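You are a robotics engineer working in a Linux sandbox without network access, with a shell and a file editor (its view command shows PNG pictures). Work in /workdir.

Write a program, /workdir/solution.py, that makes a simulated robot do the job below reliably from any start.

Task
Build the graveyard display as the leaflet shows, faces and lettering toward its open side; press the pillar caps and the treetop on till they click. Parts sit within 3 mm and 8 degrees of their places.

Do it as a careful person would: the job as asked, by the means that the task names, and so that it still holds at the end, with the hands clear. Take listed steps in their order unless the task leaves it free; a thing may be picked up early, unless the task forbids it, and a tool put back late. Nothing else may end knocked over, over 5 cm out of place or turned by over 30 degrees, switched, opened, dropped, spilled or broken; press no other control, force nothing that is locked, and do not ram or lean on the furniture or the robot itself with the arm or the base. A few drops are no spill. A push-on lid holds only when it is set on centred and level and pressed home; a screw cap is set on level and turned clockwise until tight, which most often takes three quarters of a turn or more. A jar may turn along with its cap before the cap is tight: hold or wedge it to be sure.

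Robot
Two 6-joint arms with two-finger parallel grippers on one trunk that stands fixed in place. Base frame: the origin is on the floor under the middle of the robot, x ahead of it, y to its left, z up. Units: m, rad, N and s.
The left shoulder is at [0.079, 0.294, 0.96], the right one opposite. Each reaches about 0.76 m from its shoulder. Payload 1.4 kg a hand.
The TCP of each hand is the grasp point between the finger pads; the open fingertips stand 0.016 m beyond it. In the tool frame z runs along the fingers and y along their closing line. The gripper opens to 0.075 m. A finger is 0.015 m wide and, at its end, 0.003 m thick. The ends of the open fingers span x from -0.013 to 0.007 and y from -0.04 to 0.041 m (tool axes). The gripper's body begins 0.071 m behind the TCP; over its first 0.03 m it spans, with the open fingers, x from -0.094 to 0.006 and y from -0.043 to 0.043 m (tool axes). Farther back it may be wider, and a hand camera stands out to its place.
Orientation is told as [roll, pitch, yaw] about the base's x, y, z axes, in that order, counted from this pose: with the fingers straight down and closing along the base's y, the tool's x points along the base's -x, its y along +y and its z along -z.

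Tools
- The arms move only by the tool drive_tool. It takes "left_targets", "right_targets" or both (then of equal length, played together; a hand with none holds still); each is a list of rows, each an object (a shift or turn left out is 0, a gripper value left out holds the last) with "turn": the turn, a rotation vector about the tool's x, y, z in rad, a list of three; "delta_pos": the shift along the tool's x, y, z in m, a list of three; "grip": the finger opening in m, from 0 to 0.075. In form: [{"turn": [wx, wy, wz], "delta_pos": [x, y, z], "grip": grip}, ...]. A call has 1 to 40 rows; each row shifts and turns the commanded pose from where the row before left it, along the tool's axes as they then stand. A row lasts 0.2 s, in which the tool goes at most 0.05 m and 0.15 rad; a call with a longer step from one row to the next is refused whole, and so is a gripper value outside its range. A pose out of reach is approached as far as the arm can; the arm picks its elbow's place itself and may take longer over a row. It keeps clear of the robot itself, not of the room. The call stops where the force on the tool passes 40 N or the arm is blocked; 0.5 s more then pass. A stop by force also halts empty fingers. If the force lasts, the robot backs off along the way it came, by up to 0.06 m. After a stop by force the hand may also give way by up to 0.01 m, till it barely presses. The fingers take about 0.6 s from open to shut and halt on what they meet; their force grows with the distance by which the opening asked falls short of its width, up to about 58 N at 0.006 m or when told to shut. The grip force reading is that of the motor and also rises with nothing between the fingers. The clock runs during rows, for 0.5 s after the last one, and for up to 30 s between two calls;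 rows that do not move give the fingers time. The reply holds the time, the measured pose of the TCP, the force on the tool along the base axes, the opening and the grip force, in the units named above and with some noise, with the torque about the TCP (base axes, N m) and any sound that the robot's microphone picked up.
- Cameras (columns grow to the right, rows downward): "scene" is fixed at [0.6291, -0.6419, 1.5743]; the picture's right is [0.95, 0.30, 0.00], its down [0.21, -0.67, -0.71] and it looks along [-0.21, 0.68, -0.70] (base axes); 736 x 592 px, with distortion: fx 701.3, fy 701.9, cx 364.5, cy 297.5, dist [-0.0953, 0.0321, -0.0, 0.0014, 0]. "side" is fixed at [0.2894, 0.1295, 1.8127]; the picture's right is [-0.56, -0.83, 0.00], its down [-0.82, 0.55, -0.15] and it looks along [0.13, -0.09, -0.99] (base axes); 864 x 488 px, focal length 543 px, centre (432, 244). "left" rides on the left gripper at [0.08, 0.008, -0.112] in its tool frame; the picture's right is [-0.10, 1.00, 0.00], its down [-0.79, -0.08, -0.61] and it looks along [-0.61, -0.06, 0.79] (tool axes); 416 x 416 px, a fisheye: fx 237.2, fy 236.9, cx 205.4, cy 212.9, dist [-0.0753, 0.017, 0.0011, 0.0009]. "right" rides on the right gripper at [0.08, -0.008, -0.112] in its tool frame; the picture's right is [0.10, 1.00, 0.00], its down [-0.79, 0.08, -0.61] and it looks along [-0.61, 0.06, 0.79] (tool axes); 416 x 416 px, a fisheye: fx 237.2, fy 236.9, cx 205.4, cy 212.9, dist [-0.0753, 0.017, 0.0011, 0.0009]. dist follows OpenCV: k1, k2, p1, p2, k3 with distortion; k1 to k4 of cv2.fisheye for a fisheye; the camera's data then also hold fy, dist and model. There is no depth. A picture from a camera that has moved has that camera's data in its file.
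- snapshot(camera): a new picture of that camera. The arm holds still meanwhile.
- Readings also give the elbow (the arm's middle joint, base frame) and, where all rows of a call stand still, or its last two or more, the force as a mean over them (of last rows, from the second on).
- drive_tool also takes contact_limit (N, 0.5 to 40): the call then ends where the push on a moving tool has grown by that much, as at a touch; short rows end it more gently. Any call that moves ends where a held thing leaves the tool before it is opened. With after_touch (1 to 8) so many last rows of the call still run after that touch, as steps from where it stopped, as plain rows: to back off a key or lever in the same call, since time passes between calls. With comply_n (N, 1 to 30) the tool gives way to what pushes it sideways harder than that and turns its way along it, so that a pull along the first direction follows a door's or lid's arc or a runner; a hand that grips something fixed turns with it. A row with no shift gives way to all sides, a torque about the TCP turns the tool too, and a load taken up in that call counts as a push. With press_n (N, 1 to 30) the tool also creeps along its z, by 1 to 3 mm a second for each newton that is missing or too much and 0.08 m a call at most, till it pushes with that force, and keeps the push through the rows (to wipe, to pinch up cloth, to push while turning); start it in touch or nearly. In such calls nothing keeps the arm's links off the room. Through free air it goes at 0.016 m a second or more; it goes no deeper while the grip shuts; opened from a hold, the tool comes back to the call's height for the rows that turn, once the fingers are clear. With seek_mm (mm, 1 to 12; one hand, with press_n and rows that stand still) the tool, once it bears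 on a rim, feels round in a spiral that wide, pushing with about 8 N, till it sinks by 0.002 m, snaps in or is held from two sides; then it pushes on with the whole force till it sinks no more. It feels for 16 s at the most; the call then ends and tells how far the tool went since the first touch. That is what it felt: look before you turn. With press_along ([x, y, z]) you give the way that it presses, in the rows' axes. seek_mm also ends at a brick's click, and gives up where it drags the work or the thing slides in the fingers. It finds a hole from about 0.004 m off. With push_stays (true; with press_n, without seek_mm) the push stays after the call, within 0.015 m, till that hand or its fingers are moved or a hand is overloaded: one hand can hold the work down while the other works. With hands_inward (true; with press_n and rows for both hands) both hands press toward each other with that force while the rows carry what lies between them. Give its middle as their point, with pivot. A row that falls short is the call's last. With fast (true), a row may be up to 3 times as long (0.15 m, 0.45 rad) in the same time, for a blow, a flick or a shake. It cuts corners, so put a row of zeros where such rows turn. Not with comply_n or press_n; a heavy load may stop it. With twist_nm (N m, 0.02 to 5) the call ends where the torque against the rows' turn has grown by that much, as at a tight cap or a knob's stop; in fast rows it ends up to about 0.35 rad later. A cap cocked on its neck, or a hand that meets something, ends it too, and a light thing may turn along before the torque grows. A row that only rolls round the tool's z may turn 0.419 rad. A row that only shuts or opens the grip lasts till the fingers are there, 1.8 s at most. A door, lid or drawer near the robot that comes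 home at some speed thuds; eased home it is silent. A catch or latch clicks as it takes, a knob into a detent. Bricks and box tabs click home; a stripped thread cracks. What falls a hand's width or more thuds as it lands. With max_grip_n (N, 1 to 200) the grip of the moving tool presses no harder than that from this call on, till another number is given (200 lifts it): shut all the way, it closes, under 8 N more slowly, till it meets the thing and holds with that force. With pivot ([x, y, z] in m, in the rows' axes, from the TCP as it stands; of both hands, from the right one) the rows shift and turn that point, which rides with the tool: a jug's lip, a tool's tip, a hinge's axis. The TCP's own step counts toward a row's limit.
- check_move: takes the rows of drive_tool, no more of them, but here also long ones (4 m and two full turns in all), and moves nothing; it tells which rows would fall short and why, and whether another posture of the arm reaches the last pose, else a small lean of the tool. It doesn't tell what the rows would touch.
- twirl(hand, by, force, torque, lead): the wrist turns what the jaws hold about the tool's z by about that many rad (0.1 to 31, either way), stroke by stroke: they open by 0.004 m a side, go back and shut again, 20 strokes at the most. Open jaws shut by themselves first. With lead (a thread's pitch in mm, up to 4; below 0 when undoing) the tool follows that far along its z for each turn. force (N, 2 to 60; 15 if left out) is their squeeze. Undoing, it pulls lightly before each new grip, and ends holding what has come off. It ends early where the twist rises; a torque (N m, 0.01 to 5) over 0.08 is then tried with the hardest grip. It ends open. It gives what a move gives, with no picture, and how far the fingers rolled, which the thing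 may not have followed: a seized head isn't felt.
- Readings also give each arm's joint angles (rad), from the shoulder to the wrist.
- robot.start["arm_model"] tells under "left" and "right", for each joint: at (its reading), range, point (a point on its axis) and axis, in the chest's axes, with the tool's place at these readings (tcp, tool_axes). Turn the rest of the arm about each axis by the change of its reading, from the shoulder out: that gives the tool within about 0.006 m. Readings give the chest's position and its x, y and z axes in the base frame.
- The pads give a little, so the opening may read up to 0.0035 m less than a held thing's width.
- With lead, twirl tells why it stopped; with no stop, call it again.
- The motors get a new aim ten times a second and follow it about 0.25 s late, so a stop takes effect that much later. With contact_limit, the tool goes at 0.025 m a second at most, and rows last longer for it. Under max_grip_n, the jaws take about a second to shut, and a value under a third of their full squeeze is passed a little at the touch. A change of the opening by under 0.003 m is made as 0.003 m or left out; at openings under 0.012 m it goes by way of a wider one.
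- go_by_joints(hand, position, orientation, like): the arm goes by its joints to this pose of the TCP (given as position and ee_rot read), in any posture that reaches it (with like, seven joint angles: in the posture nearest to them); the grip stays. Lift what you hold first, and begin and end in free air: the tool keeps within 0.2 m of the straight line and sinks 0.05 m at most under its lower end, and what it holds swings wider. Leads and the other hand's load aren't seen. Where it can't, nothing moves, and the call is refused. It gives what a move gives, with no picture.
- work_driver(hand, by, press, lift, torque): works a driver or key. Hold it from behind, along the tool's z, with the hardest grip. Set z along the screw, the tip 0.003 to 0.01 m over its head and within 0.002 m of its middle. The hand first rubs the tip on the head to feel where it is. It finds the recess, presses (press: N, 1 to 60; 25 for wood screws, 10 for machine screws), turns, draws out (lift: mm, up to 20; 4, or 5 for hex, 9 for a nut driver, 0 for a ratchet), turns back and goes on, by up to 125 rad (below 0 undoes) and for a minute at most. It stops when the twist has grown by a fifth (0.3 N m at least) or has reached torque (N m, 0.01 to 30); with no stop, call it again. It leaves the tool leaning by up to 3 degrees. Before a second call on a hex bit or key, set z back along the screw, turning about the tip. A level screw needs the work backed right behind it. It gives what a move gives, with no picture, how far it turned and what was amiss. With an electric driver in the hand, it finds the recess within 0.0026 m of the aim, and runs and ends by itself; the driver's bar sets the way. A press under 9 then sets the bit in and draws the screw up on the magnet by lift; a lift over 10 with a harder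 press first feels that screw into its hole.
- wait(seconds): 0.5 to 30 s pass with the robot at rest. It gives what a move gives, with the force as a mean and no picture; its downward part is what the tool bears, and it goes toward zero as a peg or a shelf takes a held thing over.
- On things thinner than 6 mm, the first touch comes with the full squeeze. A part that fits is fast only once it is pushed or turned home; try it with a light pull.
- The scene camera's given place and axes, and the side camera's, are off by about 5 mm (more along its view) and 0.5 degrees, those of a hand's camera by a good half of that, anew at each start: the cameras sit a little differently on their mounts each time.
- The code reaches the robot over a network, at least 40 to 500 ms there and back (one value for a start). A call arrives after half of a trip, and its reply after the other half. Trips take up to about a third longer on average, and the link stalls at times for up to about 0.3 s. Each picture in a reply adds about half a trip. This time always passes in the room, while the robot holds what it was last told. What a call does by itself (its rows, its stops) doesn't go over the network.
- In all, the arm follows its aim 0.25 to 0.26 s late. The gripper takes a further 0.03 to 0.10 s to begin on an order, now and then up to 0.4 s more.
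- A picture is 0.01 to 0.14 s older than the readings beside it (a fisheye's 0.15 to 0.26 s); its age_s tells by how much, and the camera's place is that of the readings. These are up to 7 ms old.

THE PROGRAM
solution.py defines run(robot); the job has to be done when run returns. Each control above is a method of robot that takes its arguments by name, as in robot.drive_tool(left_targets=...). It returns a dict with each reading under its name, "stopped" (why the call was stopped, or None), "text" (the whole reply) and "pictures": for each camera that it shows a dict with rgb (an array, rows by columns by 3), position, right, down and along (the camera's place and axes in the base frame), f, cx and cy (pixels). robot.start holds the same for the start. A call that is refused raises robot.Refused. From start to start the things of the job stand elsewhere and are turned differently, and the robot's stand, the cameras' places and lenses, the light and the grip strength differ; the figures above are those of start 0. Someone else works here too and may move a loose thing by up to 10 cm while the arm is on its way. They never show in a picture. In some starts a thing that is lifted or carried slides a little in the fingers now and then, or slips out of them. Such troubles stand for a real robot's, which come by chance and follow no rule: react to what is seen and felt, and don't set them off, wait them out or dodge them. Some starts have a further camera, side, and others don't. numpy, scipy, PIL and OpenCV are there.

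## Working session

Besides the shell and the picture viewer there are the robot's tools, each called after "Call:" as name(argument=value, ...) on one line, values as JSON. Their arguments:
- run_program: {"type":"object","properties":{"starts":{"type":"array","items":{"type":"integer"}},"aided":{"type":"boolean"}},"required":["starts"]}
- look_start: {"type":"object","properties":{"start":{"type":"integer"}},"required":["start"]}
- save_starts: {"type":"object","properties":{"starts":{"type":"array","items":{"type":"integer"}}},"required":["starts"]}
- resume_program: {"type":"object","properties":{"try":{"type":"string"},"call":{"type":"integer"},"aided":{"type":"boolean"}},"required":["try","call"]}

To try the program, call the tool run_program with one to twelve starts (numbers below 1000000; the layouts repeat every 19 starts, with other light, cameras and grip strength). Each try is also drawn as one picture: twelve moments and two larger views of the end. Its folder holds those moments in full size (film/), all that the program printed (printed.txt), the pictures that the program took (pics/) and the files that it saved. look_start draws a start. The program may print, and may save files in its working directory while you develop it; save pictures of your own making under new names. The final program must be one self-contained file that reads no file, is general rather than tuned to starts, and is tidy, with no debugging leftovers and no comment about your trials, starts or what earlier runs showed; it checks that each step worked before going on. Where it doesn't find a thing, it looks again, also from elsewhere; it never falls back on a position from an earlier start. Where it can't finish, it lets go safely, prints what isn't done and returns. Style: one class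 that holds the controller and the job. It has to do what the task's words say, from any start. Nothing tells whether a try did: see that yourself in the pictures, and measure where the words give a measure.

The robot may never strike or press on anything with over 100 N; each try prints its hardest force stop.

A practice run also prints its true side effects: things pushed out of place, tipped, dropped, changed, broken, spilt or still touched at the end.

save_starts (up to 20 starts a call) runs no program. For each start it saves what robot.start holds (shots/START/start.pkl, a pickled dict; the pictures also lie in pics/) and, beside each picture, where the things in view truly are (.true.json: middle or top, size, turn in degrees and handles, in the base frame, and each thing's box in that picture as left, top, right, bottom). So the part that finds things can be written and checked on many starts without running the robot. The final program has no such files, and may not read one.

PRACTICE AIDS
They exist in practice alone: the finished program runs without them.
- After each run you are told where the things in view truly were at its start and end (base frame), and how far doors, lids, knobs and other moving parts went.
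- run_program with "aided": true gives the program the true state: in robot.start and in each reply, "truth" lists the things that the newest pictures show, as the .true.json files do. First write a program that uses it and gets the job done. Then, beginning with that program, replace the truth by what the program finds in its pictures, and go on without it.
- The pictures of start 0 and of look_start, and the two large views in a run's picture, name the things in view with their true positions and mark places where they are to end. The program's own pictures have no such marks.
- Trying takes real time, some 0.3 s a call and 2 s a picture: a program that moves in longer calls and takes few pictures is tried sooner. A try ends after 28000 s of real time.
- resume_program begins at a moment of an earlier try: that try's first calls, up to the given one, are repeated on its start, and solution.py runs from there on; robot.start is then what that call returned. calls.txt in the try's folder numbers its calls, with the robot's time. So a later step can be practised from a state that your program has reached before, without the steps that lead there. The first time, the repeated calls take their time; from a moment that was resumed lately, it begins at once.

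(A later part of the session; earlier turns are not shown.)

```bash
cd /workdir && cat src/i_job.py src/z_run.py && cat tools/dev.py
```

```text
    # ------------------------------------------------------------ moving the plinth within reach

    def hardship(self, places):
        """For poses of the plinth: how hard the arms would find it to fill the open seats."""
        roots = np.array([arm.root.place[:2, 3] for arm in self.arms])
        fetching = (np.maximum(np.linalg.norm(roots - self.where(self.rack)[:2, 3], axis=1) - 0.56, 0) / 0.05) ** 2
        total = np.zeros(len(places))
        for seat in SEATS:
            if self.done(seat):
                continue
            if seat.kind.name == "fence":
                strains = [self.strain(arm, (places @ seat.place)[:, None] @ FENCE_HOLDS)[1].min(1) for arm in self.arms]
                total += np.minimum(np.min(strains + (fetching - fetching.min())[:, None], 0), 30)
            else:
                distances = np.linalg.norm((places @ seat.place)[:, None, :2, 3] - roots, axis=-1).min(1)
                total += (np.maximum(distances - (0.5 if seat.clicks else 0.54), 0) / (0.04 if seat.clicks else 0.06)) ** 2
        return total

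    def better_place(self):
        """A shift of the plinth that is worth making and the parts in its way, or None."""
        here, bench = self.where(self.plinth), self.where(self.rack)
        now = self.hardship(here[None])[0]
        if now < (12 if self.drags else 5):
            return None
        grid = np.stack(np.meshgrid(np.arange(-0.03, 0.42, 0.01), np.arange(-0.175, 0.02, 0.01), [0]), -1).reshape(-1, 3)
        shifts = (apply(bench, grid) - here[:3, 3]) * [1, 1, 0]
        places = np.array([shifted(here, shift) for shift in shifts])
        corners = (inverse(bench) @ places) @ np.array([(x * MM, y * MM, 0, 1) for x, y in CORNERS.values()]).T
        costs = self.hardship(places) + 6 * np.linalg.norm(shifts, axis=1) + (np.maximum(-0.225 - corners[:, 1].min(1), 0) / 0.015) ** 4
        shifts, costs = shifts[costs < now], costs[costs < now]
        ways = np.linspace(0, 1, 7)[:, None, None, None] * (shifts @ here[:3, :3])[:, None, :2]
        blockers = []
        for thing in self.things:
            points = thinned(apply(inverse(here) @ self.where(thing), thing.kind.points)[:, :2], 0.012)
            if thing is self.leaflet:
                points = apply(inverse(here) @ self.where(thing), np.linspace((-0.21, 0, 0), (0.21, 0, 0), 30))[:, :2]
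            if thing.lost or thing is self.plinth or thing.parent is self.plinth:
                continue
            room = np.abs(points - ways).max(-1).min(-1) - 0.084
            if thing in self.parts and thing.parent is None:
                blocking = (room.min(0) < np.minimum(0.012, room[0] - 0.002)) | (room[-1] < 0.012)
                blockers.append((thing, blocking))
                costs = costs + 0.7 * blocking
            else:
                costs = costs + np.where(room.min(0) < np.minimum(0.008, room[0] - 0.001), np.inf, 0)
        if not len(costs) or costs.min() > now - 2:
            return None
        best = costs.argmin()
        self.note("drag", shifts[best] * 1e3, now, costs[best], [thing.kind.name for thing, blocking in blockers if blocking[best]])
        return shifts[best], [thing for thing, blocking in blockers if blocking[best]]

    def drag(self, shift):
        """Slide the plinth, holding it by two free pegs or by a part that stands in a square pocket."""
        self.busy, options = self.plinth, []
        riders = [thing for thing in self.things if thing is self.plinth or thing.parent is self.plinth]
        carriers = {name for seat in SEATS if seat.name in self.seated for name in seat.on}
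        for handle in [self.plinth] + [thing for name, thing in self.seated.items() if name not in carriers
                                       and thing.kind.name in ("mound", "headstone", "pillar")]:
            grasps = grasp_table(handle.kind)
            station = self.source_station(handle, grasps)
            station.costs += self.make_station(grasps, shifted(station.place, shift)).costs
            station.checked = np.isinf(station.costs)
            for index, arm in enumerate(self.arms):
                self.check_station(station, grasps, index, np.zeros(len(grasps.costs)), self.obstacles([handle]))
                costs = np.where(station.checked[index], station.costs[index], np.inf)
                for choice in zip(*np.unravel_index(np.argsort(costs, None)[:5], costs.shape)):
                    move = make_move(arm, grasps, *choice)
                    move.thing, move.cost = handle, costs[choice]
                    postures = self.strain(arm, (shifted(station.place, shift) @ move.grasp)[None])[0]
                    if np.isfinite(move.cost) and self.room_for(arm, postures, move.opening, self.obstacles(riders))[0] > 2 * MM:
                        options.append(move)
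        if not options:
            raise RuntimeError("the plinth cannot be brought within reach")
        move = min(options, key=lambda move: move.cost)
        self.note("handle", move.thing.kind.name, move.arm.name, move.cost, move.width * 1e3)
        self.pinch(move.thing, move)
        arm, start = move.arm, self.where(move.arm)
        self.glide(arm, shifted(start, shift), 4 + int(norm(shift) / 0.008), 1, free=False)
        place = self.where(arm) @ inverse(start) @ self.where(self.plinth)
        self.reset(self.plinth, None, pose((*place[:2, 3], TABLE), rot_z(yaw_of(place))), (2, 2, 0, 0, 0, 2))
        self.release(arm, move.opening)
        self.drags += 1
        self.need_plinth(self.snapshot(arm))

    # ------------------------------------------------------------ the job

    def done(self, seat):
        thing = self.seated.get(seat.name)
        if thing and seat.name == "treetop":
            return thing.fast and norm((thing.place[:3, 3] - seat.place[:3, 3])[:2]) < 2.5 * MM
        return bool(thing)

    def locked(self, seat):
        """Whether a seat's part carries another, or is shut in by a cap."""
        return any(seat.name in other.on or other.clicks and set(other.on) & set(seat.on)
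                   for other in SEATS if other.name in self.seated and other is not seat)

    def take_stock(self):
        """Count the parts as seated that sit in their seats."""
        for seat in SEATS:
            thing = self.occupant(seat)
            if (seat.name not in self.seated and thing and self.sits(thing, seat) and all(name in self.seated for name in seat.on)
                    and (thing.fast or seat.kind.name != "cap")):
                self.attach(thing, self.plinth)
                self.seated[seat.name] = thing

    def second_opinion(self, view, thing):
        """The step from where a part on the plinth is taken to be to where one view shows it, or None if it is not there.

        What the view cannot tell is not a number."""
        known, doubt = self.covariance.copy(), FENCE_DOUBT if thing.kind.name == "fence" else SEAT_DOUBT
        self.loosen(thing, doubt)
        found, self.covariance = self.fit(view, thing), known
        if not found or found.misfit > 0.9 or found.backing < -0.1:
            return None
        camera = self.relate(self.plinth, view.arm.camera)[0]
        scaled = both(camera[:3, :3]) * (doubt * UNITS)[:, None]
        left = np.diag(np.linalg.inv(np.eye(6) + scaled @ found.information @ scaled.T))
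        self.note("opinion", thing, found, np.where(left < 0.5, difference(camera @ found.place, thing.place) / UNITS, np.nan))
        return np.where(left < 0.5, difference(camera @ found.place, thing.place), np.nan)

    def audit(self):
        """Look at the display from several sides and count out the parts that most views show to be amiss."""
        seats = [seat for seat in SEATS if seat.name in self.seated]
        middles = np.array([apply(self.where(self.seated[seat.name]), seat.kind.shape.middle) for seat in seats])
        opinions, marked = {seat.name: [] for seat in seats}, [thing for thing in self.seated.values() if thing.kind.face]
        for seat in seats:
            self.seated[seat.name].signs[:] = 0
            if seat.kind.name == "fence":
                self.reset(self.seated[seat.name], self.plinth, seat.place, (0.3, 0.3, 0.3, 0.5, 0.5, 0.3))
        for view in islice(self.views_of(middles + Z * 0.012, np.ones((len(seats), len(SIDES))), self.arms, 0.18), 4):
            for seat in seats:
                if not self.plinth.lost and self.in_plain_sight(view, self.seated[seat.name]):
                    opinions[seat.name].append(self.second_opinion(view, self.seated[seat.name]))
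            expect(view, self.scene(view))
            for thing in marked * (not self.plinth.lost):
                self.read_face(view, thing)
        self.doubtful = self.plinth.lost
        for thing in marked:
            self.note("face", thing.kind.name, 5 * int(thing.signs.argmax()), thing.signs.max(), thing.signs[0], self.faces_elsewhere(thing))
            thing.faced = not self.faces_elsewhere(thing)
        for seat in seats[::-1]:
            thing, steps = self.seated[seat.name], [step for step in opinions[seat.name] if step is not None]
            thing.place = nudged(thing.place, np.nanmedian(steps + [np.zeros(6)], 0))
            self.note("placed", thing, seat, self.sits(thing, seat), len(steps), len(opinions[seat.name]))
            if thing.fast or self.locked(seat):
                continue
            if len(opinions[seat.name]) > 2 * len(steps):
                self.lose(thing)
            elif not self.sits(thing, seat):
                self.loosen(thing, SEAT_DOUBT)
                self.unseat(thing)

    def fill(self, seat, strays):
        """Make the next move toward filling a seat, if possible with a part that strays on the plinth."""
        things = [arm.held for arm in self.arms if arm.held] or strays or [
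            thing for thing in self.parts if thing.kind is seat.kind and not thing.lost and thing not in self.seated.values()]
        if not things:
            raise RuntimeError(f"no {seat.kind.name} is to be found")
        if not things[0].faced and things[0].parent not in self.arms:
            self.busy = things[0]
            self.inspect(things[0])
        if things[0].faced:
            spins = FACE_SPINS[::3] if seat.name == "treetop" else FACE_SPINS[:1]
            self.carry(things, self.seat_pose(seat) @ spins, seat)
        else:
            spots = self.free_spots(things[0], self.obstacles(things))
            self.carry(things, [pose((x, y, TABLE), rot_z(yaw * DEG)) for x, y in spots for yaw in (-110, -90, -70)])

    def step(self):
        """Do the next thing that the job needs. Tells whether there was any."""
        self.busy, self.reserved = None, []
        held = [arm.held for arm in self.arms if arm.held]
        if not self.surveyed:
            self.survey()
            return True
        if self.plinth.lost:
            self.search(self.plinth)
            return True
        self.take_stock()
        seat = next((seat for seat in SEATS if not self.done(seat)), None)
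        stage = "whole" if seat is None else seat.kind.name if seat.kind.name in ("pillar", "cap") else None
        lost = [thing for thing in self.parts if thing.lost and thing.searches < (4 if seat and thing.kind is seat.kind else 2)]
        strays = [thing for thing in self.parts if not thing.lost and thing not in self.seated.values() and not held
                  and np.all(np.abs(apply(self.relate(self.plinth, thing)[0], thing.shape.middle)[:2]) < 0.09)]
        unsized = [thing for thing in self.parts if not thing.lost and not thing.sized and thing.parent is None]
        patience = len(self.seated) + sum(thing.failures for thing in self.parts)
        better = seat and self.plinth.failures < 3 + patience and self.better_place()
        if better:
            swept = [apply(shifted(self.where(self.plinth), k * better[0]), self.plinth.shape.solids[0].corners) for k in (0, 1)]
            self.reserved = [make_obstacle(model([solid(np.vstack(swept) / MM, "grass")]), np.eye(4), 0.012)]
        if self.doubtful and self.seated:
            self.audit()
        elif held and (better or seat is None or held[0].kind is not seat.kind or held[0].setbacks > 1 and held[0].setbacks % 3 != 1):
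            self.carry(held)
        elif unsized and not held:
            self.size_up(unsized[0])
        elif lost and not held:
            self.search(min(lost, key=lambda thing: thing.searches))
        elif stage and stage not in self.audited and not held:
            self.audit()
            if all(self.done(other) for other in SEATS[:SEATS.index(seat) if seat else None]):
                self.audited.add(stage)
        elif seat is None:
            return False
        elif any(thing.kind is not seat.kind for thing in strays):
            self.carry([thing for thing in strays if thing.kind is not seat.kind][:1])
        elif better and better[1]:
            self.carry(better[1])
        elif better:
            self.drag(better[0])
        elif seat.name in self.seated:
            self.press_treetop(seat)
        else:
            self.fill(seat, strays)
        return True

    def blame(self, thing):
        """Count a failure against a thing. After every second one a loose part is looked for anew."""
        thing.failures += 1
        thing.setbacks += 1
        if thing.failures % 2 == 0 and thing in self.parts and thing.parent not in self.arms and thing not in self.seated.values():
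            self.lose(thing)

    def build(self):
        """Work until the display stands, or until too much has gone wrong."""
        troubles, shaken = 0, False
        for _ in range(200):
            self.note("keep", "")
            try:
                if shaken:
                    shaken = False
                    for arm in self.arms:
                        self.retreat(arm)
                if not self.step():
                    break
            except Exception as trouble:
                self.note("trouble", trouble)
                print(f"Setback: {trouble}.")
                troubles, shaken = troubles + 1, True
                if self.busy:
                    self.blame(self.busy)
                if troubles > 30:
                    break
        self.finish()

    def let_go(self, arm):
        """Lower what the hand holds until it touches, and release it."""
        if arm.held:
            lowest = apply(self.where(arm.held), arm.held.shape.corners)[:, 2].min()
            self.glide(arm, shifted(self.where(arm), Z * (TABLE - lowest)), 12, free=False, contact_limit=8)
            self.release(arm, arm.gap + OPENING)

    def finish(self):
        """Let go, draw both hands clear and say what is not done."""
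        for action, arm in product((self.let_go, self.retreat, self.park), self.arms):
            try:
                action(arm)
            except Exception as trouble:
                print(f"Setback with the {arm.name} arm: {trouble}.")
        undone = [seat.name for seat in SEATS if not self.done(seat)]
        print("Not done: " + ", ".join(undone) + "." if undone else "The graveyard display is built.")


def run(robot):
    Builder(robot).build()


# ======================= dev harness
import pickle, os, time, resource
np.set_printoptions(precision=2, suppress=True, linewidth=200)
T0, LIMIT = time.time(), 4500
D6 = np.array([1e3] * 3 + [1 / DEG] * 3)
def extra(r): return [l for l in r['text'].split('\n') if not (l.startswith(('left_', 'right_', 'chest', 't:', 'drive_tool t', 'wait t', 'go_by_joints t', 'stops so far')) or 'joints allow' in l)]
def show(im, s=4, g=0.7):
    im = (255 * (np.clip(im, 0, 255) / 255.) ** g).astype(np.uint8)[::-1, ::-1, ::-1]
    return cv2.resize(im, None, fx=s, fy=s, interpolation=cv2.INTER_CUBIC if s >= 1 else cv2.INTER_AREA)
def trio(v, c, s=3):
    b = c.box; return np.hstack([show(v.image[b[1]:b[3], b[0]:b[2]], s), show(c.painting, s), show(128 + 3 * c.error * v.usable[b[1]:b[3], b[0]:b[2], None], s, 1)])
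class Tap:
    def __init__(s, robot): s.r = robot; s.start = robot.start; s.Refused = robot.Refused; s.n = 0; s.truth = robot.start.get('truth'); s.t = 0; s.pic = None
    def __getattr__(s, name):
        f = getattr(s.r, name)
        def g(**k):
            r = f(**k); s.n += 1; s.t = r.get('t', s.t)
            if r.get('truth'): s.truth = r['truth']
            if name == 'snapshot': s.pic = r['pictures'][k['camera']]
            return r
        return g
NAMES = {'plinth': 'plinth', 'yellow': 'yellow pumpkin', 'orange': 'orange pumpkin', 'mound': 'mound', 'cross': 'cross', 'headstone': 'headstone', 'doll': 'doll', 'ghost': 'ghost', 'trunk': 'trunk', 'pillar': 'pillar', 'fence': 'fence'}
def truths(T):
    T = T['things'] if isinstance(T, dict) else T
    return [([v for k, v in NAMES.items() if k in t['name']][0], pose([*t['centre'][:2], t['centre'][2] - t['size'][2] / 2], rot_z(t['yaw'] * DEG))) for t in T]
MIDS = {'yellow pumpkin': (0, 0, .012), 'orange pumpkin': (0, 0, .0145), 'doll': (0, -.0025, .0225), 'ghost': (0, 0, .0195)}
def f1(a): return '[' + ' '.join('%.1f' % x for x in np.ravel(a)) + ']'
class Dev(Builder):
    pics = True
    def __init__(s, robot): Builder.__init__(s, Tap(robot))
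    def follow(s, arm, path, rest=0, free=True, **o):
        a0, c0 = arm.angles.copy(), arm.command.copy(); s.sent = []
        r = Builder.follow(s, arm, path, rest, free, **o)
        with open('moves.pkl', 'ab') as f: pickle.dump(dict(n=s.robot.n, side=arm.side, a0=a0, c0=c0, path=np.array(path), sent=np.array(s.sent), a1=arm.angles.copy(), c1=arm.command.copy(), rest=rest, free=free, lags=arm.lags.copy(), force=arm.force, held=bool(arm.held)), f)
        s.sent = []
        return r
    def send(s, arm, commands, grip=None, **o): s.sent = getattr(s, 'sent', []) + list(commands); return Builder.send(s, arm, commands, grip, **o)
    def put(s, k, T, sp): t = [t for t in s.all(k) if t.lost][0]; s.reset(t, None, T, sp); t.faced = True; return t
    def from_truth(s):
        for k, T in truths(s.robot.truth):
            T[2, 3] = TABLE + (.004 if k in ('fence', 'cross', 'trunk') else 0)
            if k == 'doll': T = T @ pose((0, .0025, 0))
            s.put(k, T, [2, 2, .1, .06, .06, 1] if k != 'plinth' else [1, 1, .01, .01, .01, .6])
        f = s.all('fence'); P = np.mean([t.place for t in f], 0); P = pose([*P[:2, 3], TABLE], f[0].place[:3, :3] @ rot_z(np.pi * (f[0].place[1, 0] > 0))); s.put('rack', P, [2, 2, .1, .06, .06, 1])
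        s.put('stand', P @ pose((.3885, .003, 0)), [2, 2, .1, .06, .06, 1]); s.put('leaflet', P @ pose((.19, .105, 0)), [1] * 6)
    def all(s, k): return [t for t in s.things if t.kind.name == k]
    def say(s, *a): print(s.robot.n, *a)
    def bearing(s, arm, p): d = np.asarray(p)[:2] - arm_root(arm.side)[:2, 3]; return np.arctan2(d[1], d[0])

    def note(s, what, *a):
        if what == 'track':
            v, t, f = a
            s.say(' ', t.kind.name, f'q{f.misfit:.2f} s{f.surprise:.1f} b{f.backing:.2f}' if f else 'none', s.err(t), *(['held', f1(t.place[:3, 3] * 1e3)] if t is v.arm.held else []))
            if f and s.pics: b = f.copy.box; cv2.imwrite(f'{s.robot.n:03d}_{t.kind.name.split()[0]}.png', trio(v, f.copy, min(3, 300 / max(b[2] - b[0], b[3] - b[1]))))
        elif what == 'reply':
            e = extra(a[0])
            if e or a[0]['stopped']: s.say('  !', a[0]['stopped'], e)
        elif what == 'lag':
            if a[1] > 25: s.say('  lag', f1(a[0] * 1e3), 's%.0f' % a[1])
        elif what == 'opinion': s.say('  opinion', a[0].kind.name, f'q{a[1].misfit:.2f} s{a[1].surprise:.1f} b{a[1].backing:.2f}', f1(a[2]))
        elif what == 'gap': s.say('GAP', a[0].kind.name, f1(s.where(a[0])[:3, 3] * 1e3), f'{a[1]:.0f}/{a[2]:.0f}')
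        elif what == 'landed': s.say('  landed', f1(a[0] * D6), f1(a[1].force))
        elif what == 'grip': s.say(f'  grip {a[0].gap*1e3:.1f} of {a[1].width*1e3:.1f}, {a[0].squeeze} N')
        elif what in ('try', 'down', 'hover'): s.say(' ', what, f1(a[0] * 1e3 - [0, 0, a[2].depth * 1e3 * (what != 'down')]), 'aside', f1(a[1][:2] * 1e3), 'F', a[3].force[2])
        elif what == 'placed':
            d = difference(s.relate(s.plinth, a[0])[0], a[1].place) * D6; d[5] = wrap(d[5], 360 / a[0].kind.turns); s.say('PLACED', a[1].name, f1(d), *a[2:])
        elif what == 'found': s.say('FOUND', a[0].kind.name, f1(s.where(a[0])[:3, 3] * 1e3), 'up', f1(s.where(a[0])[2, :3]), 'yaw %.0f' % (yaw_of(s.where(a[0])) / DEG), f1(a[1]), s.err(a[0]))
        elif what == 'sized':
            t, gs, vs = a; gs = sorted(gs, key=lambda g: g.cost); out = []
            for g in gs:
                if all(norm(g.place[:3, 2] - o.place[:3, 2]) > .5 or t.kind.turns == 1 and norm(g.place[:3, 0] - o.place[:3, 0]) > .9 for o in out): out.append(g)
            s.say('SIZED', t.kind.name, len(vs), 'views', len(gs), 'was %.0f' % (lean_of(s.where(t)) / DEG), ' | '.join('%.0f@%.0f c%.0f%s' % (lean_of(g.place) / DEG, np.arctan2(g.place[1, 2], g.place[0, 2]) / DEG, g.cost, '?' * (g.spreads[2] == 2)) for g in out[:4]))
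            ims = []
            for v in vs:
                b = Record(shape=t.shape, place=inverse(v.pose) @ gs[0].place); b.prior = (b.place, np.linalg.inv(np.diag((np.array([2, 2, 2, .1, .1, .1]) * UNITS) ** 2))); b.roughness = lambda p: model_spread(t, p)
                u = to_pixels(v.lens, apply(b.place, t.shape.middle)).astype(int); r = int(t.shape.radius * 237 / norm(b.place[:3, 3])) + 6
                box = (max(u[0] - r, 0), max(u[1] - r, 0), min(u[0] + r, 416), min(u[1] + r, 416)); c = match(v, [b] + s.backdrop(v, box, [t]), box, [1, 0, 0])
                ims.append(np.vstack([cv2.resize(show(x, 1), (130, 130), interpolation=cv2.INTER_CUBIC) for x in (v.image[box[1]:box[3], box[0]:box[2]], c.painting)]))
            cv2.imwrite(f'sized_{s.robot.n:04d}_{t.kind.name.split()[0]}.png', np.hstack(ims + [0 * ims[0]] * (3 - len(ims))))
            pickle.dump([(v.arm.name, v.pose, v.image.astype(np.uint8), v.hand.place, v.usable, v.from_rack) for v in vs], open(f'sized_{s.robot.n:04d}.pkl', 'wb'))
        elif what == 'plan':
            t, name, m = a
            s.say(f'PLAN t{s.robot.t:.0f} cpu{time.process_time():.0f}', name + ('' if t.kind.name in name else ':' + t.kind.name), f1(s.where(t)[:2, 3] * 1e3), *([m.arm.name, f'cost {m.cost:.1f} DUMP {f1(m.tool[:3,3]*1e3)}' if not hasattr(m, 'grasp') else f'cost {m.cost:.1f} to {m.seat.name if m.seat else f1((m.tool@inverse(m.held))[:2,3]*1e3)} tilts {180-lean_of(s.where(t) @ m.grasp)/DEG:.0f} {180-lean_of(m.tool)/DEG:.0f} w{m.width*1e3:.0f} z{apply(m.held,m.spot)[2]*1e3:.0f} lean {m.leaning}'] if m else ['NONE']))
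        elif what == 'keep':
            s.keep(a[0])
            if time.time() - T0 > LIMIT: raise KeyboardInterrupt
        elif what == 'trouble': s.say('TROUBLE', a[0] if type(a[0]) is RuntimeError else 'BUG ' + __import__('traceback').format_exc(-4))
        else: s.say(what.upper() if what in ('trouble', 'drag', 'faced', 'audit') else '  ' + what, *[f1(x) if isinstance(x, np.ndarray) else '%.2f' % x if isinstance(x, float) else x for x in a])
    def err(s, t):
        T = s.robot.truth; T = T['things'] if isinstance(T, dict) else T or []
        C = [np.array(x['centre']) for x in T if t.kind.name.split()[0] in x['name']]; P = [np.array(x['centre']) for x in T if 'plinth' in x['name']]
        if P: s.true_plinth = P[0]
        if not C or not hasattr(s, 'true_plinth') or t is s.plinth: return ''
        c = apply(s.where(t), MIDS.get(t.kind.name, t.shape.middle)) - apply(s.where(s.plinth), [0, 0, .0135]) + s.true_plinth + [0, 0, .0005]
        return 'err' + f1((c - min(C, key=lambda x: norm(x - c))) * 1e3)
    def keep(s, tag):
        shared = {id(s.robot): ('robot', 0), **{id(k): ('kind', n) for n, k in KINDS.items()}, **{id(k.shape): ('shape', n) for n, k in KINDS.items()}, **{id(a.lens): ('lens', a.name) for a in s.arms}}
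        with open(f'state_{s.robot.n:04d}.pkl', 'wb') as f:
            P = pickle.Pickler(f); P.persistent_id = lambda o: shared.get(id(o)); P.dump((s.robot.n, s.__dict__))
def restored(cls, robot, path):
    s = cls.__new__(cls); U = pickle.Unpickler(open(path, 'rb')); run = os.path.dirname(path); tap = Tap(robot); L = {}
    def load(k):
        if k[0] == 'lens':
            if k[1] not in L: L[k[1]] = make_lens(pickle.load(open(run + '/lenses.pkl', 'rb'))[k[1]])
            return L[k[1]]
        return tap if k[0] == 'robot' else KINDS[k[1]] if k[0] == 'kind' else KINDS[k[1]].shape
    U.persistent_load = load; tap.n, d = U.load(); s.doubtful = False; s.balks = []; s.__dict__.update(d)
    for t in s.things: t.sized = getattr(t, 'sized', True)
    for a in s.arms:
        if not hasattr(a, 'aim'): a.lags, a.doubt, a.surprise = LAG_MEANS.copy(), np.diag(np.r_[np.zeros(6), LAG_SPREADS] ** 2), 0; s.rebase(a, a.command, 4)
    if robot.start.get('t'): __import__('shutil').copy(run + '/lenses.pkl', 'lenses.pkl')
    return s
def begin(robot):
    pickle.dump({c: robot.start['pictures'][c] for c in ('left', 'right')}, open('lenses.pkl', 'wb')); return Dev(robot)
```

```bash
cd /workdir && cat src/g_plan.py
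```

```text
    # ------------------------------------------------------------ planning

    def obstacles(self, without=()):
        """All that an arm must keep clear of, but for the table's top and the other arm.

        The more often the task in hand has failed, the closer the hand may come; it may even brush the kit's own parts."""
        leeway = min(self.busy.failures if self.busy else 0, 5) * 0.5 * MM
        out, margin = [make_obstacle(BEAM, np.eye(4), 0.01 - 4 * leeway)], max(5 * MM - 6 * leeway, 0)
        if not self.rack.lost:
            out.append(make_obstacle(FURNITURE, self.where(self.rack), margin))
        return out + [make_obstacle(thing.kind.bulk, self.where(thing), margin if thing is self.leaflet else -leeway)
                      for thing in self.things if thing not in without and not thing.lost]

    def other(self, arm):
        return self.arms[arm is self.arms[0]]

    def arm_obstacle(self, arm, posture, gap, margin):
        middles, radii = self.arm_balls(arm, posture[None], gap, False)
        corners = middles[:, 0].T[:, None] + radii[:, None, None] * np.vstack([np.eye(3), -np.eye(3)])
        return make_obstacle(model([solid(corners.reshape(-1, 3) / MM, "hand")]), np.eye(4), margin)

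    @staticmethod
    def posture(arm):
        return arm.angles + flaw_table(arm.side, arm.angles, arm.way) @ arm.flaws

    @staticmethod
    def arm_balls(arm, postures, gap, fine, load=None):
        frames = arm.root.place @ arm_frames(arm.side, postures)
        groups = LINK_BALLS + [(6, hand_balls([arm.side], gap, fine))]
        if load is not None:
            groups.append((6, np.c_[load, np.zeros(len(load))]))
        return (np.concatenate([carried(frames[:, link], balls) for link, balls in groups], 2),
                np.concatenate([balls[:, 3] for _, balls in groups]).astype(np.float32))

    def room_for(self, arm, postures, gap, obstacles, fine=True, load=None, horizon=0.012):
        """The room that the arm has in each posture. The fingertips may come closer to the table than to things."""
        middles, radii = self.arm_balls(arm, postures, gap, fine, load)
        heights = middles[2] - radii - TABLE
        over_table = np.where((radii > 0) | (not fine), heights, np.minimum(3 * heights + MM, heights + 6 * MM)).min(1)
        from_root = (np.hypot(*(middles[:2, :, 13:] - arm.root.place[:2, 3, None, None])) - radii[13:] - 0.085).min(1)
        return np.min([over_table, from_root, clearance(middles, radii + WRIST_SWAY * fine * (radii > 0.03), obstacles, horizon)], 0)

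    @staticmethod
    def strain(arm, tools):
        """Postures for tool poses, and a cost that grows without bound toward the ends of the arm's range."""
        postures, spare = solve_arm(arm.side, inverse(arm.root.place) @ tools)
        margin = np.minimum(postures - JOINT_LOW - np.maximum(arm.flaws[6:12], 0),
                            JOINT_HIGH - postures + np.minimum(arm.flaws[6:12], 0)).min(-1)
        with np.errstate(divide="ignore"):
            slack = np.maximum(spare - 0.3 * MM, 0)
            return postures, 0.05 / np.maximum(margin - 0.03, 0) + 0.08 / np.sqrt(slack) + (7 * MM / (slack + MM)) ** 2

    def stance(self, thing):
        """The pose by which a thing is taken: a panel that leans in the rack counts as upright under its top."""
        place = self.where(thing)
        return turned_about(place, apply(place, Z * 0.039), least_turn(place[:3, 2], Z)) if thing.parent is self.rack else place

    def grasps_for(self, thing):
        grasps, arm = grasp_table(thing.kind), thing.parent
        return with_hold(grasps, inverse(thing.place), arm.gap + MM, arm.pinch) if arm in self.arms else grasps

    def odd_grasps(self, thing):
        """The usual pinches, and more that are made up from random attitudes in which the hand gets to the thing."""
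        place, chance, count, kind, usual = self.stance(thing), self.chance, 20000, thing.kind, grasp_table(thing.kind)
        families = [([tool] * 2, width, spot) for tool, width, spot in zip(usual.tools[:, 0], usual.widths, usual.spots)]
        obstacles, tools = self.obstacles([thing]), np.tile(np.eye(4), (count, 1, 1))
        pinches = list(product(kind.pinches, pad_spots(kind)[::2]))
        for arm, level in product(self.arms, (False, True)):
            outward = place[:3, 3] - arm.root.place[:3, 3]
            if level:
                angles = chance.normal((0, -1.28, 0), (0.2, 0.08, 0.15), (count, 3))
            else:
                angles = np.c_[chance.normal(size=count) * chance.choice([0.3, 1.3], count), -chance.uniform(-0.3, 1.5, count),
                               chance.uniform(-2, 2, count) * chance.choice([0.3, 1], count)]
            angles[:, 0] += np.arctan2(outward[1], outward[0])
            tools[:, :3, :3] = place[:3, :3].T @ Rotation.from_euler("ZYZ", angles).as_matrix() @ DOWNWARD
            for (middle, yaw, width), spot in product(kind.tips, [PAD_EDGE]) if level else pinches:
                middle, gaps = np.multiply(middle, MM), np.full(count, width * MM + OPENING)
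                tools[:, :3, 3] = middle - tools[:, :3, :3] @ spot
                lines = settled_lines(kind, yaw, tools[:, :3, 1])
                postures, strain = self.strain(arm, place @ tools)
                kept = np.flatnonzero((np.sum(lines * tools[:, :3, 1], 1) > np.cos((14 if kind.rights or level else 38) * DEG))
                                      & ((tools[:, 2, 0] < -0.85) | (not level)) & (strain < 30)
                                      & (lowest_of_hand(place @ tools, gaps) > TABLE))[:700]
                if len(kept):
                    for k in kept[self.room_for(arm, postures[kept], gaps[0], obstacles, False) > MM][:400 // len(kind.pinches)]:
                        settled = turned_about(tools[k], middle, least_turn(tools[k, :3, 1], lines[k]))
                        families.append(([settled, tools[k].copy()], width * MM, spot))
        return make_grasps(kind, families)

    def make_station(self, grasps, place, care=1.0, extra=0.0, source=False, seat=None):
        """A pose at which a thing is taken up or put down, with hopeful costs of all grasps of both arms there."""
        tools = place @ grasps.tools
        slant = np.abs((place @ grasps.held)[..., 2, 1]) * ~(source & (grasps.widths[:, None] < 5 * MM))
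        hopeful = (slant < (0.3 if seat and not source else 0.65)) & (tools[..., 2, 2] < -0.15) & (source | ~grasps.leaning)
        tools = tools[hopeful]
        shared = ((grasps.costs + extra + 12 * slant)[hopeful] + care * 2.5 * (1 + tools[:, 2, 2])
                  + np.where(lowest_of_hand(tools, grasps.openings[hopeful]) < TABLE, np.inf, 0))
        if seat and not source:
            shared += 5 * (tools[:, 2] @ CAMERA_MOUNTS[1][:, 3] + seat.depth + 0.007 < TABLE + LOW_VIEW)
            for attitude in [attitude for name, attitude in self.balks if name == seat.name]:
                shared += 2 * (np.sum(tools[:, :3, :3] * attitude, (1, 2)) > 1 + 2 * np.cos(20 * DEG))
        if seat and seat.name == "treetop" and not source:
            shared += 5 * (np.linalg.norm(tools[:, :2] @ CAMERA_MOUNTS[1][:, 3] - place[:2, 3], axis=1) < 0.025)
        if seat and seat.kind.name == "cap" and not source:
            overhang = np.linalg.norm(tools[:, :2] @ (-0.044, 0, -0.24, 1) - place[:2, 3], axis=1)
            shared += np.where(overhang < 0.08, (overhang / 0.06) ** 4, np.inf)
        costs = np.full((2,) + hopeful.shape, np.inf, np.float32)
        for row, arm in zip(costs, self.arms):
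            row[hopeful] = shared + care * self.strain(arm, tools)[1]
        return Record(place=place, costs=costs, checked=np.isinf(costs), best=costs.min(2), settles=None, seat=seat,
                      rise=max(STAND_OFF, seat.depth + HOVER) if seat else STAND_OFF)

    def source_station(self, thing, grasps):
        """The station at which a thing is now. After failures chance has a say in the grasp."""
        seat = next((seat for seat in SEATS if seat.kind is thing.kind and self.occupant(seat) is thing), None)
        whims = self.chance.exponential(0.6 * thing.failures, (len(grasps.costs), 1))
        station = self.make_station(grasps, self.stance(thing), 0.5, whims, True, seat)
        for index, arm in enumerate(self.arms):
            if arm.held is thing:
                station.costs[:], station.checked[:] = np.inf, True
                station.costs[index, 0, 0] = 0
                station.best = station.costs.min(2)
        return station

    def check_station(self, station, grasps, index, beyond, obstacles):
        """Replace the most promising hopeful costs of one arm at a station by true ones."""
        arm = self.arms[index]
        promise = np.where(station.checked[index], np.inf, station.costs[index] + beyond[:, None]).ravel()
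        chosen = np.argsort(promise)[:40]
        families, variants = np.unravel_index(chosen[np.isfinite(promise[chosen])], grasps.costs.shape)
        for opening in np.unique(grasps.openings[families, variants]):
            at = tuple(k[grasps.openings[families, variants] == opening] for k in (families, variants))
            ways = approaches(station.place @ grasps.tools[at], station.rise)
            postures, strain = self.strain(arm, ways)
            room = self.room_for(arm, postures.reshape(-1, 6), opening, obstacles).reshape(len(ways), -1).min(0)
            with np.errstate(divide="ignore"):
                station.costs[index][at] += 3 * MM / np.maximum(room - 0.7 * MM, 0) - 0.26 + 0.2 * (strain.max(0) - strain[0])
            station.checked[index][at] = True
        station.best = station.costs.min(2)

    def free_spots(self, thing, obstacles):
        """Roomy spots on the table: one near each arm and one between them."""
        grid = np.stack(np.meshgrid(np.arange(-0.08, 0.48, 0.01), np.arange(-0.205, 0.05, 0.01), [0.008]), -1)
        points = apply(self.where(self.rack), grid.reshape(-1, 3))
        room = clearance(points.T[..., None], np.zeros(1), obstacles + self.reserved, 0.07) - thing.shape.radius
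        spots = []
        for wish in ((0.42, 0.2), (0.42, -0.2), (0.38, 0.0)):
            score = np.where(room > 0.008, room - 0.2 * np.linalg.norm(points[:, :2] - wish, axis=1), -np.inf)
            for spot in spots:
                score[np.linalg.norm(points[:, :2] - spot, axis=1) < 0.05] = -np.inf
            if np.isfinite(score.max()):
                spots.append(points[score.argmax(), :2])
        return spots

    def fence_stopovers(self, thing, grasps, obstacles):
        """Free slots of the rack and, for a fence that lies, the table and ledges where the fingers get at both its faces."""
        places = [(self.seat_pose(slot), slot) for slot in SLOTS if slot.kind is thing.kind and not self.occupant(slot)]
        if lean_of(self.where(thing)) > 20 * DEG:
            lying = [self.where(holder) @ ledge for holder in (self.rack, self.stand) for ledge in ledges(holder.shape)]
            lying += [resting(thing.shape, rot_z(yaw * DEG) @ rot_x(90 * DEG), x, y)
                      for x, y in self.free_spots(thing, obstacles) for yaw in range(0, 360, 45)]
            room = clearance(carried(pose(Z * 5 * MM) @ lying, thing.kind.points), np.zeros(len(thing.kind.points)), obstacles)
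            places += [(place, None) for place, free in zip(lying, room > 2 * MM) if free]
        stations = [self.make_station(grasps, place, 1.0 if slot else 0.5, seat=slot) for place, slot in places]
        for station in stations:
            station.settles = self.make_station(grasps, station.place, 0.5, source=True, seat=station.seat)
        return stations

    def stopovers(self, thing, grasps, obstacles):
        """Stations where the thing can be set down and taken anew."""
        kind, stations = thing.kind, []
        if kind.name == "fence":
            return self.fence_stopovers(thing, grasps, obstacles)
        now, held = self.where(thing)[2, :3], thing.parent in self.arms
        ups = [Z] + (kind.rests[1:] if held or now[2] < -0.5 else [now] if now[2] < 0.9 else [])
        for x, y in self.free_spots(thing, obstacles):
            for up in ups:
                for yaw in np.arange(0, 360 / kind.turns if up is Z else 360, 30) * DEG:
                    place = resting(thing.shape, rot_z(yaw) @ turn(least_turn(up, Z)), x, y)
                    stations.append(self.make_station(grasps, place, 0.5, 3.0 * (kind.name == "cross") if up is Z else 0.5))
                if up is Z and now[2] < 0.5 and kind.rights:
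                    upright = stations[-1]
                    for yaw in np.arange(0, 360, 30) * DEG:
                        for lean in np.array([X, Y][:1 if kind.turns == ROUND else 2]) * kind.rights * DEG:
                            stations.append(self.make_station(grasps, resting(thing.shape, rot_z(yaw) @ turn(lean), x, y), 0.5, 1.0))
                            stations[-1].settles = upright
        return stations

    def plan(self, things, goals=None, seat=None, ignored=()):
        """The first move of the cheapest way to bring one of the things to a goal pose or else to any free spot."""
        moves = []
        for indirect, odd, enough in ((False, False, 7), (True, False, 14), (True, True, 0)):
            for thing in things:
                if odd and thing.parent in self.arms:
                    continue
                grasps = self.odd_grasps(thing) if odd else self.grasps_for(thing)
                stops = self.stopovers(thing, grasps, self.obstacles([thing])) if indirect or goals is None else []
                ends = stops if goals is None else [self.make_station(grasps, goal, seat=seat) for goal in goals]
                move = ends and self.cheapest(grasps, self.source_station(thing, grasps), stops * indirect, ends,
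                                              self.obstacles([thing, *ignored]))
                if move:
                    move.thing = thing
                    moves.append(move)
            if min((move.cost for move in moves), default=np.inf) < enough + 7 * (goals is None):
                break
        return min(moves, key=lambda move: move.cost + 6 * self.may_spring(move), default=None)

    def may_spring(self, move):
        """Whether a move pulls a fence out of the rack at such a slant that it may spring against one behind it."""
        thing = move.thing
        return thing.parent is self.rack and abs(move.grasp[1, 2]) > np.sin(SLOT_LEAN) and any(
            other.parent is self.rack and not other.lost and other.place[1, 3] > thing.place[1, 3] + 0.02 for other in self.parts)

    def make_room(self, things, goals, seat):
        """A move that takes a loose part out of the way of the hand that is to fetch one of the things."""
        ends = np.array([self.where(things[0])] + ([self.seat_pose(seat)] if seat else []))[:, :3, 3]
        loose = [thing for thing in self.parts if not thing.lost and thing not in [*things, *self.seated.values()]]
        loose.sort(key=lambda thing: np.linalg.norm(ends - self.where(thing)[:3, 3], axis=1).min())
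        for count in (1, 2, 4, 8):
            move = self.plan(things, goals, seat, loose[:count])
            if move:
                postures = self.strain(move.arm, approaches(np.array([self.stance(move.thing) @ move.grasp, move.tool]), move.lift))[0]
                blockers = [thing for thing in loose[:count] if self.room_for(move.arm, postures.reshape(-1, 6), move.opening, [
                    make_obstacle(thing.kind.bulk, self.where(thing))]).min() < 2 * MM]
                self.reserved += [self.arm_obstacle(move.arm, posture, move.opening, 0.01) for posture in postures[0]]
                return self.plan(blockers) if blockers else move
        return None

    def any_way_down(self, thing):
        """A move that lays a held thing on the table in whatever attitude leaves it least far to fall."""
        arm, obstacles, count, moves = thing.parent, self.obstacles([thing]), 6000, []
        tools, gaps = np.tile(np.eye(4), (count, 1, 1)), np.full(count, arm.gap + OPENING)
        tools[:, :3, :3] = Rotation.random(count, random_state=self.chance).as_matrix()
        places = tools @ thing.place
        lowest = np.minimum((places[:, 2, :3] @ thing.shape.corners.T).min(1) + places[:, 2, 3], lowest_of_hand(tools, gaps) - 2 * MM)
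        middles = places[:, :3] @ np.r_[thing.shape.middle, 1]
        for x, y in self.free_spots(thing, obstacles):
            tools[:, :3, 3] = np.c_[x - middles[:, 0], y - middles[:, 1], TABLE - lowest]
            postures, strain = self.strain(arm, approaches(tools, STAND_OFF))
            costs = strain.max(0) + 200 * (middles[:, 2] - lowest) + 2 * tools[:, 2, 2]
            for k in np.argsort(costs)[:30]:
                if np.isfinite(costs[k]) and self.room_for(arm, postures[:, k], gaps[0], obstacles).min() > 2 * MM:
                    moves.append(Record(arm=arm, thing=thing, cost=costs[k], seat=None, tool=tools[k].copy(), width=arm.gap,
                                        held=inverse(thing.place)))
        return min(moves, key=lambda move: move.cost, default=None)

    def raking(self, thing):
        """A move that slides a lying part nearer, or into the open, with the shut fingertips hooked behind one of its sides."""
        place, obstacles, chance, count, moves = self.where(thing), self.obstacles([thing]), self.chance, 600, []
        points, middle = apply(place, thing.kind.points), apply(place, thing.shape.middle)
        own, tools = [make_obstacle(thing.kind.bulk, place)], np.tile(np.eye(4), (count, 1, 1))
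        for arm, side in product(self.arms, [side for side in np.vstack([place.T[:3, :3], -place.T[:3, :3]]) if abs(side[2]) < 0.7]):
            outward, spoke = (middle - arm.root.place[:3, 3]) * [1, 1, 0], side * np.max((points - middle) @ side)
            shift = -RAKE * side * [1, 1, 0] / norm(side[:2])
            depth = apply(inverse(self.where(self.rack)), middle + shift)[1]
            if depth < -0.22:
                continue
            angles = chance.uniform((-0.8, -1.1, -np.pi), (0.8, 0, np.pi), (count, 3)) + X * np.arctan2(outward[1], outward[0])
            tools[:, :3, :3] = Rotation.from_euler("ZYZ", angles).as_matrix() @ DOWNWARD
            tools[:, :3, 3] = middle + spoke - 8 * MM * shift / RAKE - tools[:, :3, :3] @ FINGERTIPS
            tools[:, 2, 3] += np.abs(tools[:, 2, :2]) @ (5.5 * MM, 2.7 * MM) - MM
            postures, strain = self.strain(arm, np.concatenate([approaches(tools, STAND_OFF), [pose(shift + Z * 2 * MM) @ tools]]))
            blocked = -clearance((points + Z * 2 * MM + np.outer([0.3, 1], shift)[:, None]).transpose(2, 0, 1), np.zeros(len(points)),
                                 obstacles, 0.005).sum()
            roomy = clearance((middle + shift)[:, None, None], np.zeros(1), obstacles, 0.05)[0]
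            costs = (0.3 * strain.max(0) + 60 * (norm(outward + shift) + max(depth, 0) - roomy) + 300 * blocked
                     + chance.exponential(0.2 * thing.failures))
            costs[lowest_of_hand(tools, np.zeros(count)) < TABLE] = np.inf
            for k in np.argsort(costs)[:100]:
                if np.isfinite(costs[k]) and self.room_for(arm, postures[:1, k], 0, own)[0] > 1.5 * MM:
                    if self.room_for(arm, postures[:, k], 0, obstacles).min() > 0.5 * MM:
                        moves.append(Record(arm=arm, grasp=inverse(place) @ shifted(tools[k], Z * 4 * MM), opening=0, shift=shift,
                                            cost=costs[k]))
                        break
        return min(moves, key=lambda move: move.cost, default=None)

    def cheapest(self, grasps, source, stops, ends, obstacles):
        for _ in range(60):
            layers = [(ends, np.zeros(len(ends)))]
            onward = [np.min([end.best for end in ends], 0)]
            for _ in range(3 if stops else 0):
                layers.append((stops, np.array([((stop.settles or stop).best + onward[-1]).min() + 2 for stop in stops])))
                onward.append(np.min([stop.best + value for stop, value in zip(*layers[-1])], 0))
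            totals = [(source.best + cost).min() for cost in onward]
            if not np.isfinite(min(totals)):
                return None
            station, moves, sure = source, [], True
            for level in range(int(np.argmin(totals)), -1, -1):
                index, family = np.unravel_index((station.best + onward[level]).argmin(), station.best.shape)
                stations, values = layers[level]
                target = stations[np.argmin([other.best[index, family] for other in stations] + values)]
                taking, putting = (s.costs[index, family].argmin() for s in (station, target))
                move = make_move(self.arms[index], grasps, family, taking)
                move.cost, move.lift, move.seat = min(totals), station.rise, target.seat
                move.tool = target.place @ grasps.tools[family, putting]
                moves.append(move)
                for one, variant, beyond in ((station, taking, onward[level]), (target, putting, station.best)):
                    if not one.checked[index, family, variant]:
                        sure = False
                        self.check_station(one, grasps, index, beyond[index], obstacles)
                station = target.settles or target
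            if sure:
                return moves[0]
        return None

    def waypoints(self, arm, ends):
        """Random postures to pass through between two others, with the hand drawn back, up and in."""
        share, lift, fold = self.chance.random((3, 130, 1))
        nodes = ends[0] + np.clip(2 * share - 0.5, 0, 1) * (ends[1] - ends[0])
        tools = arm_frames(arm.side, nodes[:60])[:, 6]
        inward = -tools[:, :3, 3] * [1, 1, 0] / np.linalg.norm(tools[:, :2, 3], axis=1, keepdims=True)
        back, rise, drawn = self.chance.random((3, 60, 1)) ** 2
        tools[:, :3, 3] += 0.14 * rise * Z + 0.16 * drawn * inward - 0.06 * back * tools[:, :3, 2]
        nodes += lift ** 2 * [0, -0.9, 0, 0, 0, 0] + (1.3 * fold - 0.3) * lift * [0, -0.4, 0.9, -0.6, 0, 0]
        nodes[:60] = solve_arm(arm.side, tools)[0]
        nodes[100:] += self.chance.normal(size=(30, 6)) * [0.2, 0.1, 0.1, 0.3, 0.3, 0.4]
        return np.clip(nodes, JOINT_LOW + 0.12, JOINT_HIGH - 0.12)

    def route(self, arm, goal, gap, strictness):
        """Postures that lead to the goal posture clear of everything, or None."""
        ends, other = np.array([self.posture(arm), goal]), self.other(arm)
        obstacles = self.obstacles([arm.held]) + [self.arm_obstacle(other, self.posture(other), other.gap, 0.03)]
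        load = apply(arm.held.place, arm.held.kind.points) if arm.held else None
        weights = np.array([0.5, 0.5, 0.4, 0.25, 0.2, 0.08])

        def room_at(postures, late):
            """The room in each posture, with the fingers as they are now or, late on the way, as they are to be."""
            room = np.zeros(len(postures))
            for chosen, width in ((~late, arm.gap), (late, gap)):
                if chosen.any():
                    room[chosen] = self.room_for(arm, postures[chosen], width, obstacles, False, load, 0.03)
            return room

        def lack(postures):
            """How much of the wanted room each posture lacks; no end of it where there is too little."""
            distances = np.linalg.norm((postures[:, None] - ends) * weights, axis=-1)
            wanted = np.minimum(0.028, (at_ends + 0.35 * distances).min(1))
            room = room_at(postures, distances[:, 1] < distances[:, 0])
            return np.where(room < np.minimum(strictness * wanted, wanted) - 2.5 * MM, 100, np.maximum(wanted - room, 0))

        at_ends = room_at(ends, np.array([False, True]))
        nodes = self.waypoints(arm, ends)
        nodes = np.vstack([ends, nodes[lack(nodes) < 0.03 * (1 - strictness)]])
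        lengths = np.linalg.norm((nodes[:, None] - nodes) * weights, axis=-1)
        costs, unchecked = lengths + 0.04, np.ones(lengths.shape, bool)
        for tries in range(100):
            total, before = shortest_path(costs + 0.01 * tries * unchecked, indices=1, return_predecessors=True)
            if total[0] > 100:
                return None
            path = [0]
            while path[-1] != 1:
                path.append(before[path[-1]])
            legs = [leg for leg in zip(path, path[1:]) if unchecked[leg]]
            if not legs:
                return nodes[path]
            for a, b in legs:
                postures = np.linspace(nodes[a], nodes[b], int(lengths[a, b] / 0.012) + 2)
                costs[a, b] = costs[b, a] = costs[a, b] + 15 * lack(postures).max()
                unchecked[a, b] = unchecked[b, a] = False
        return None
```

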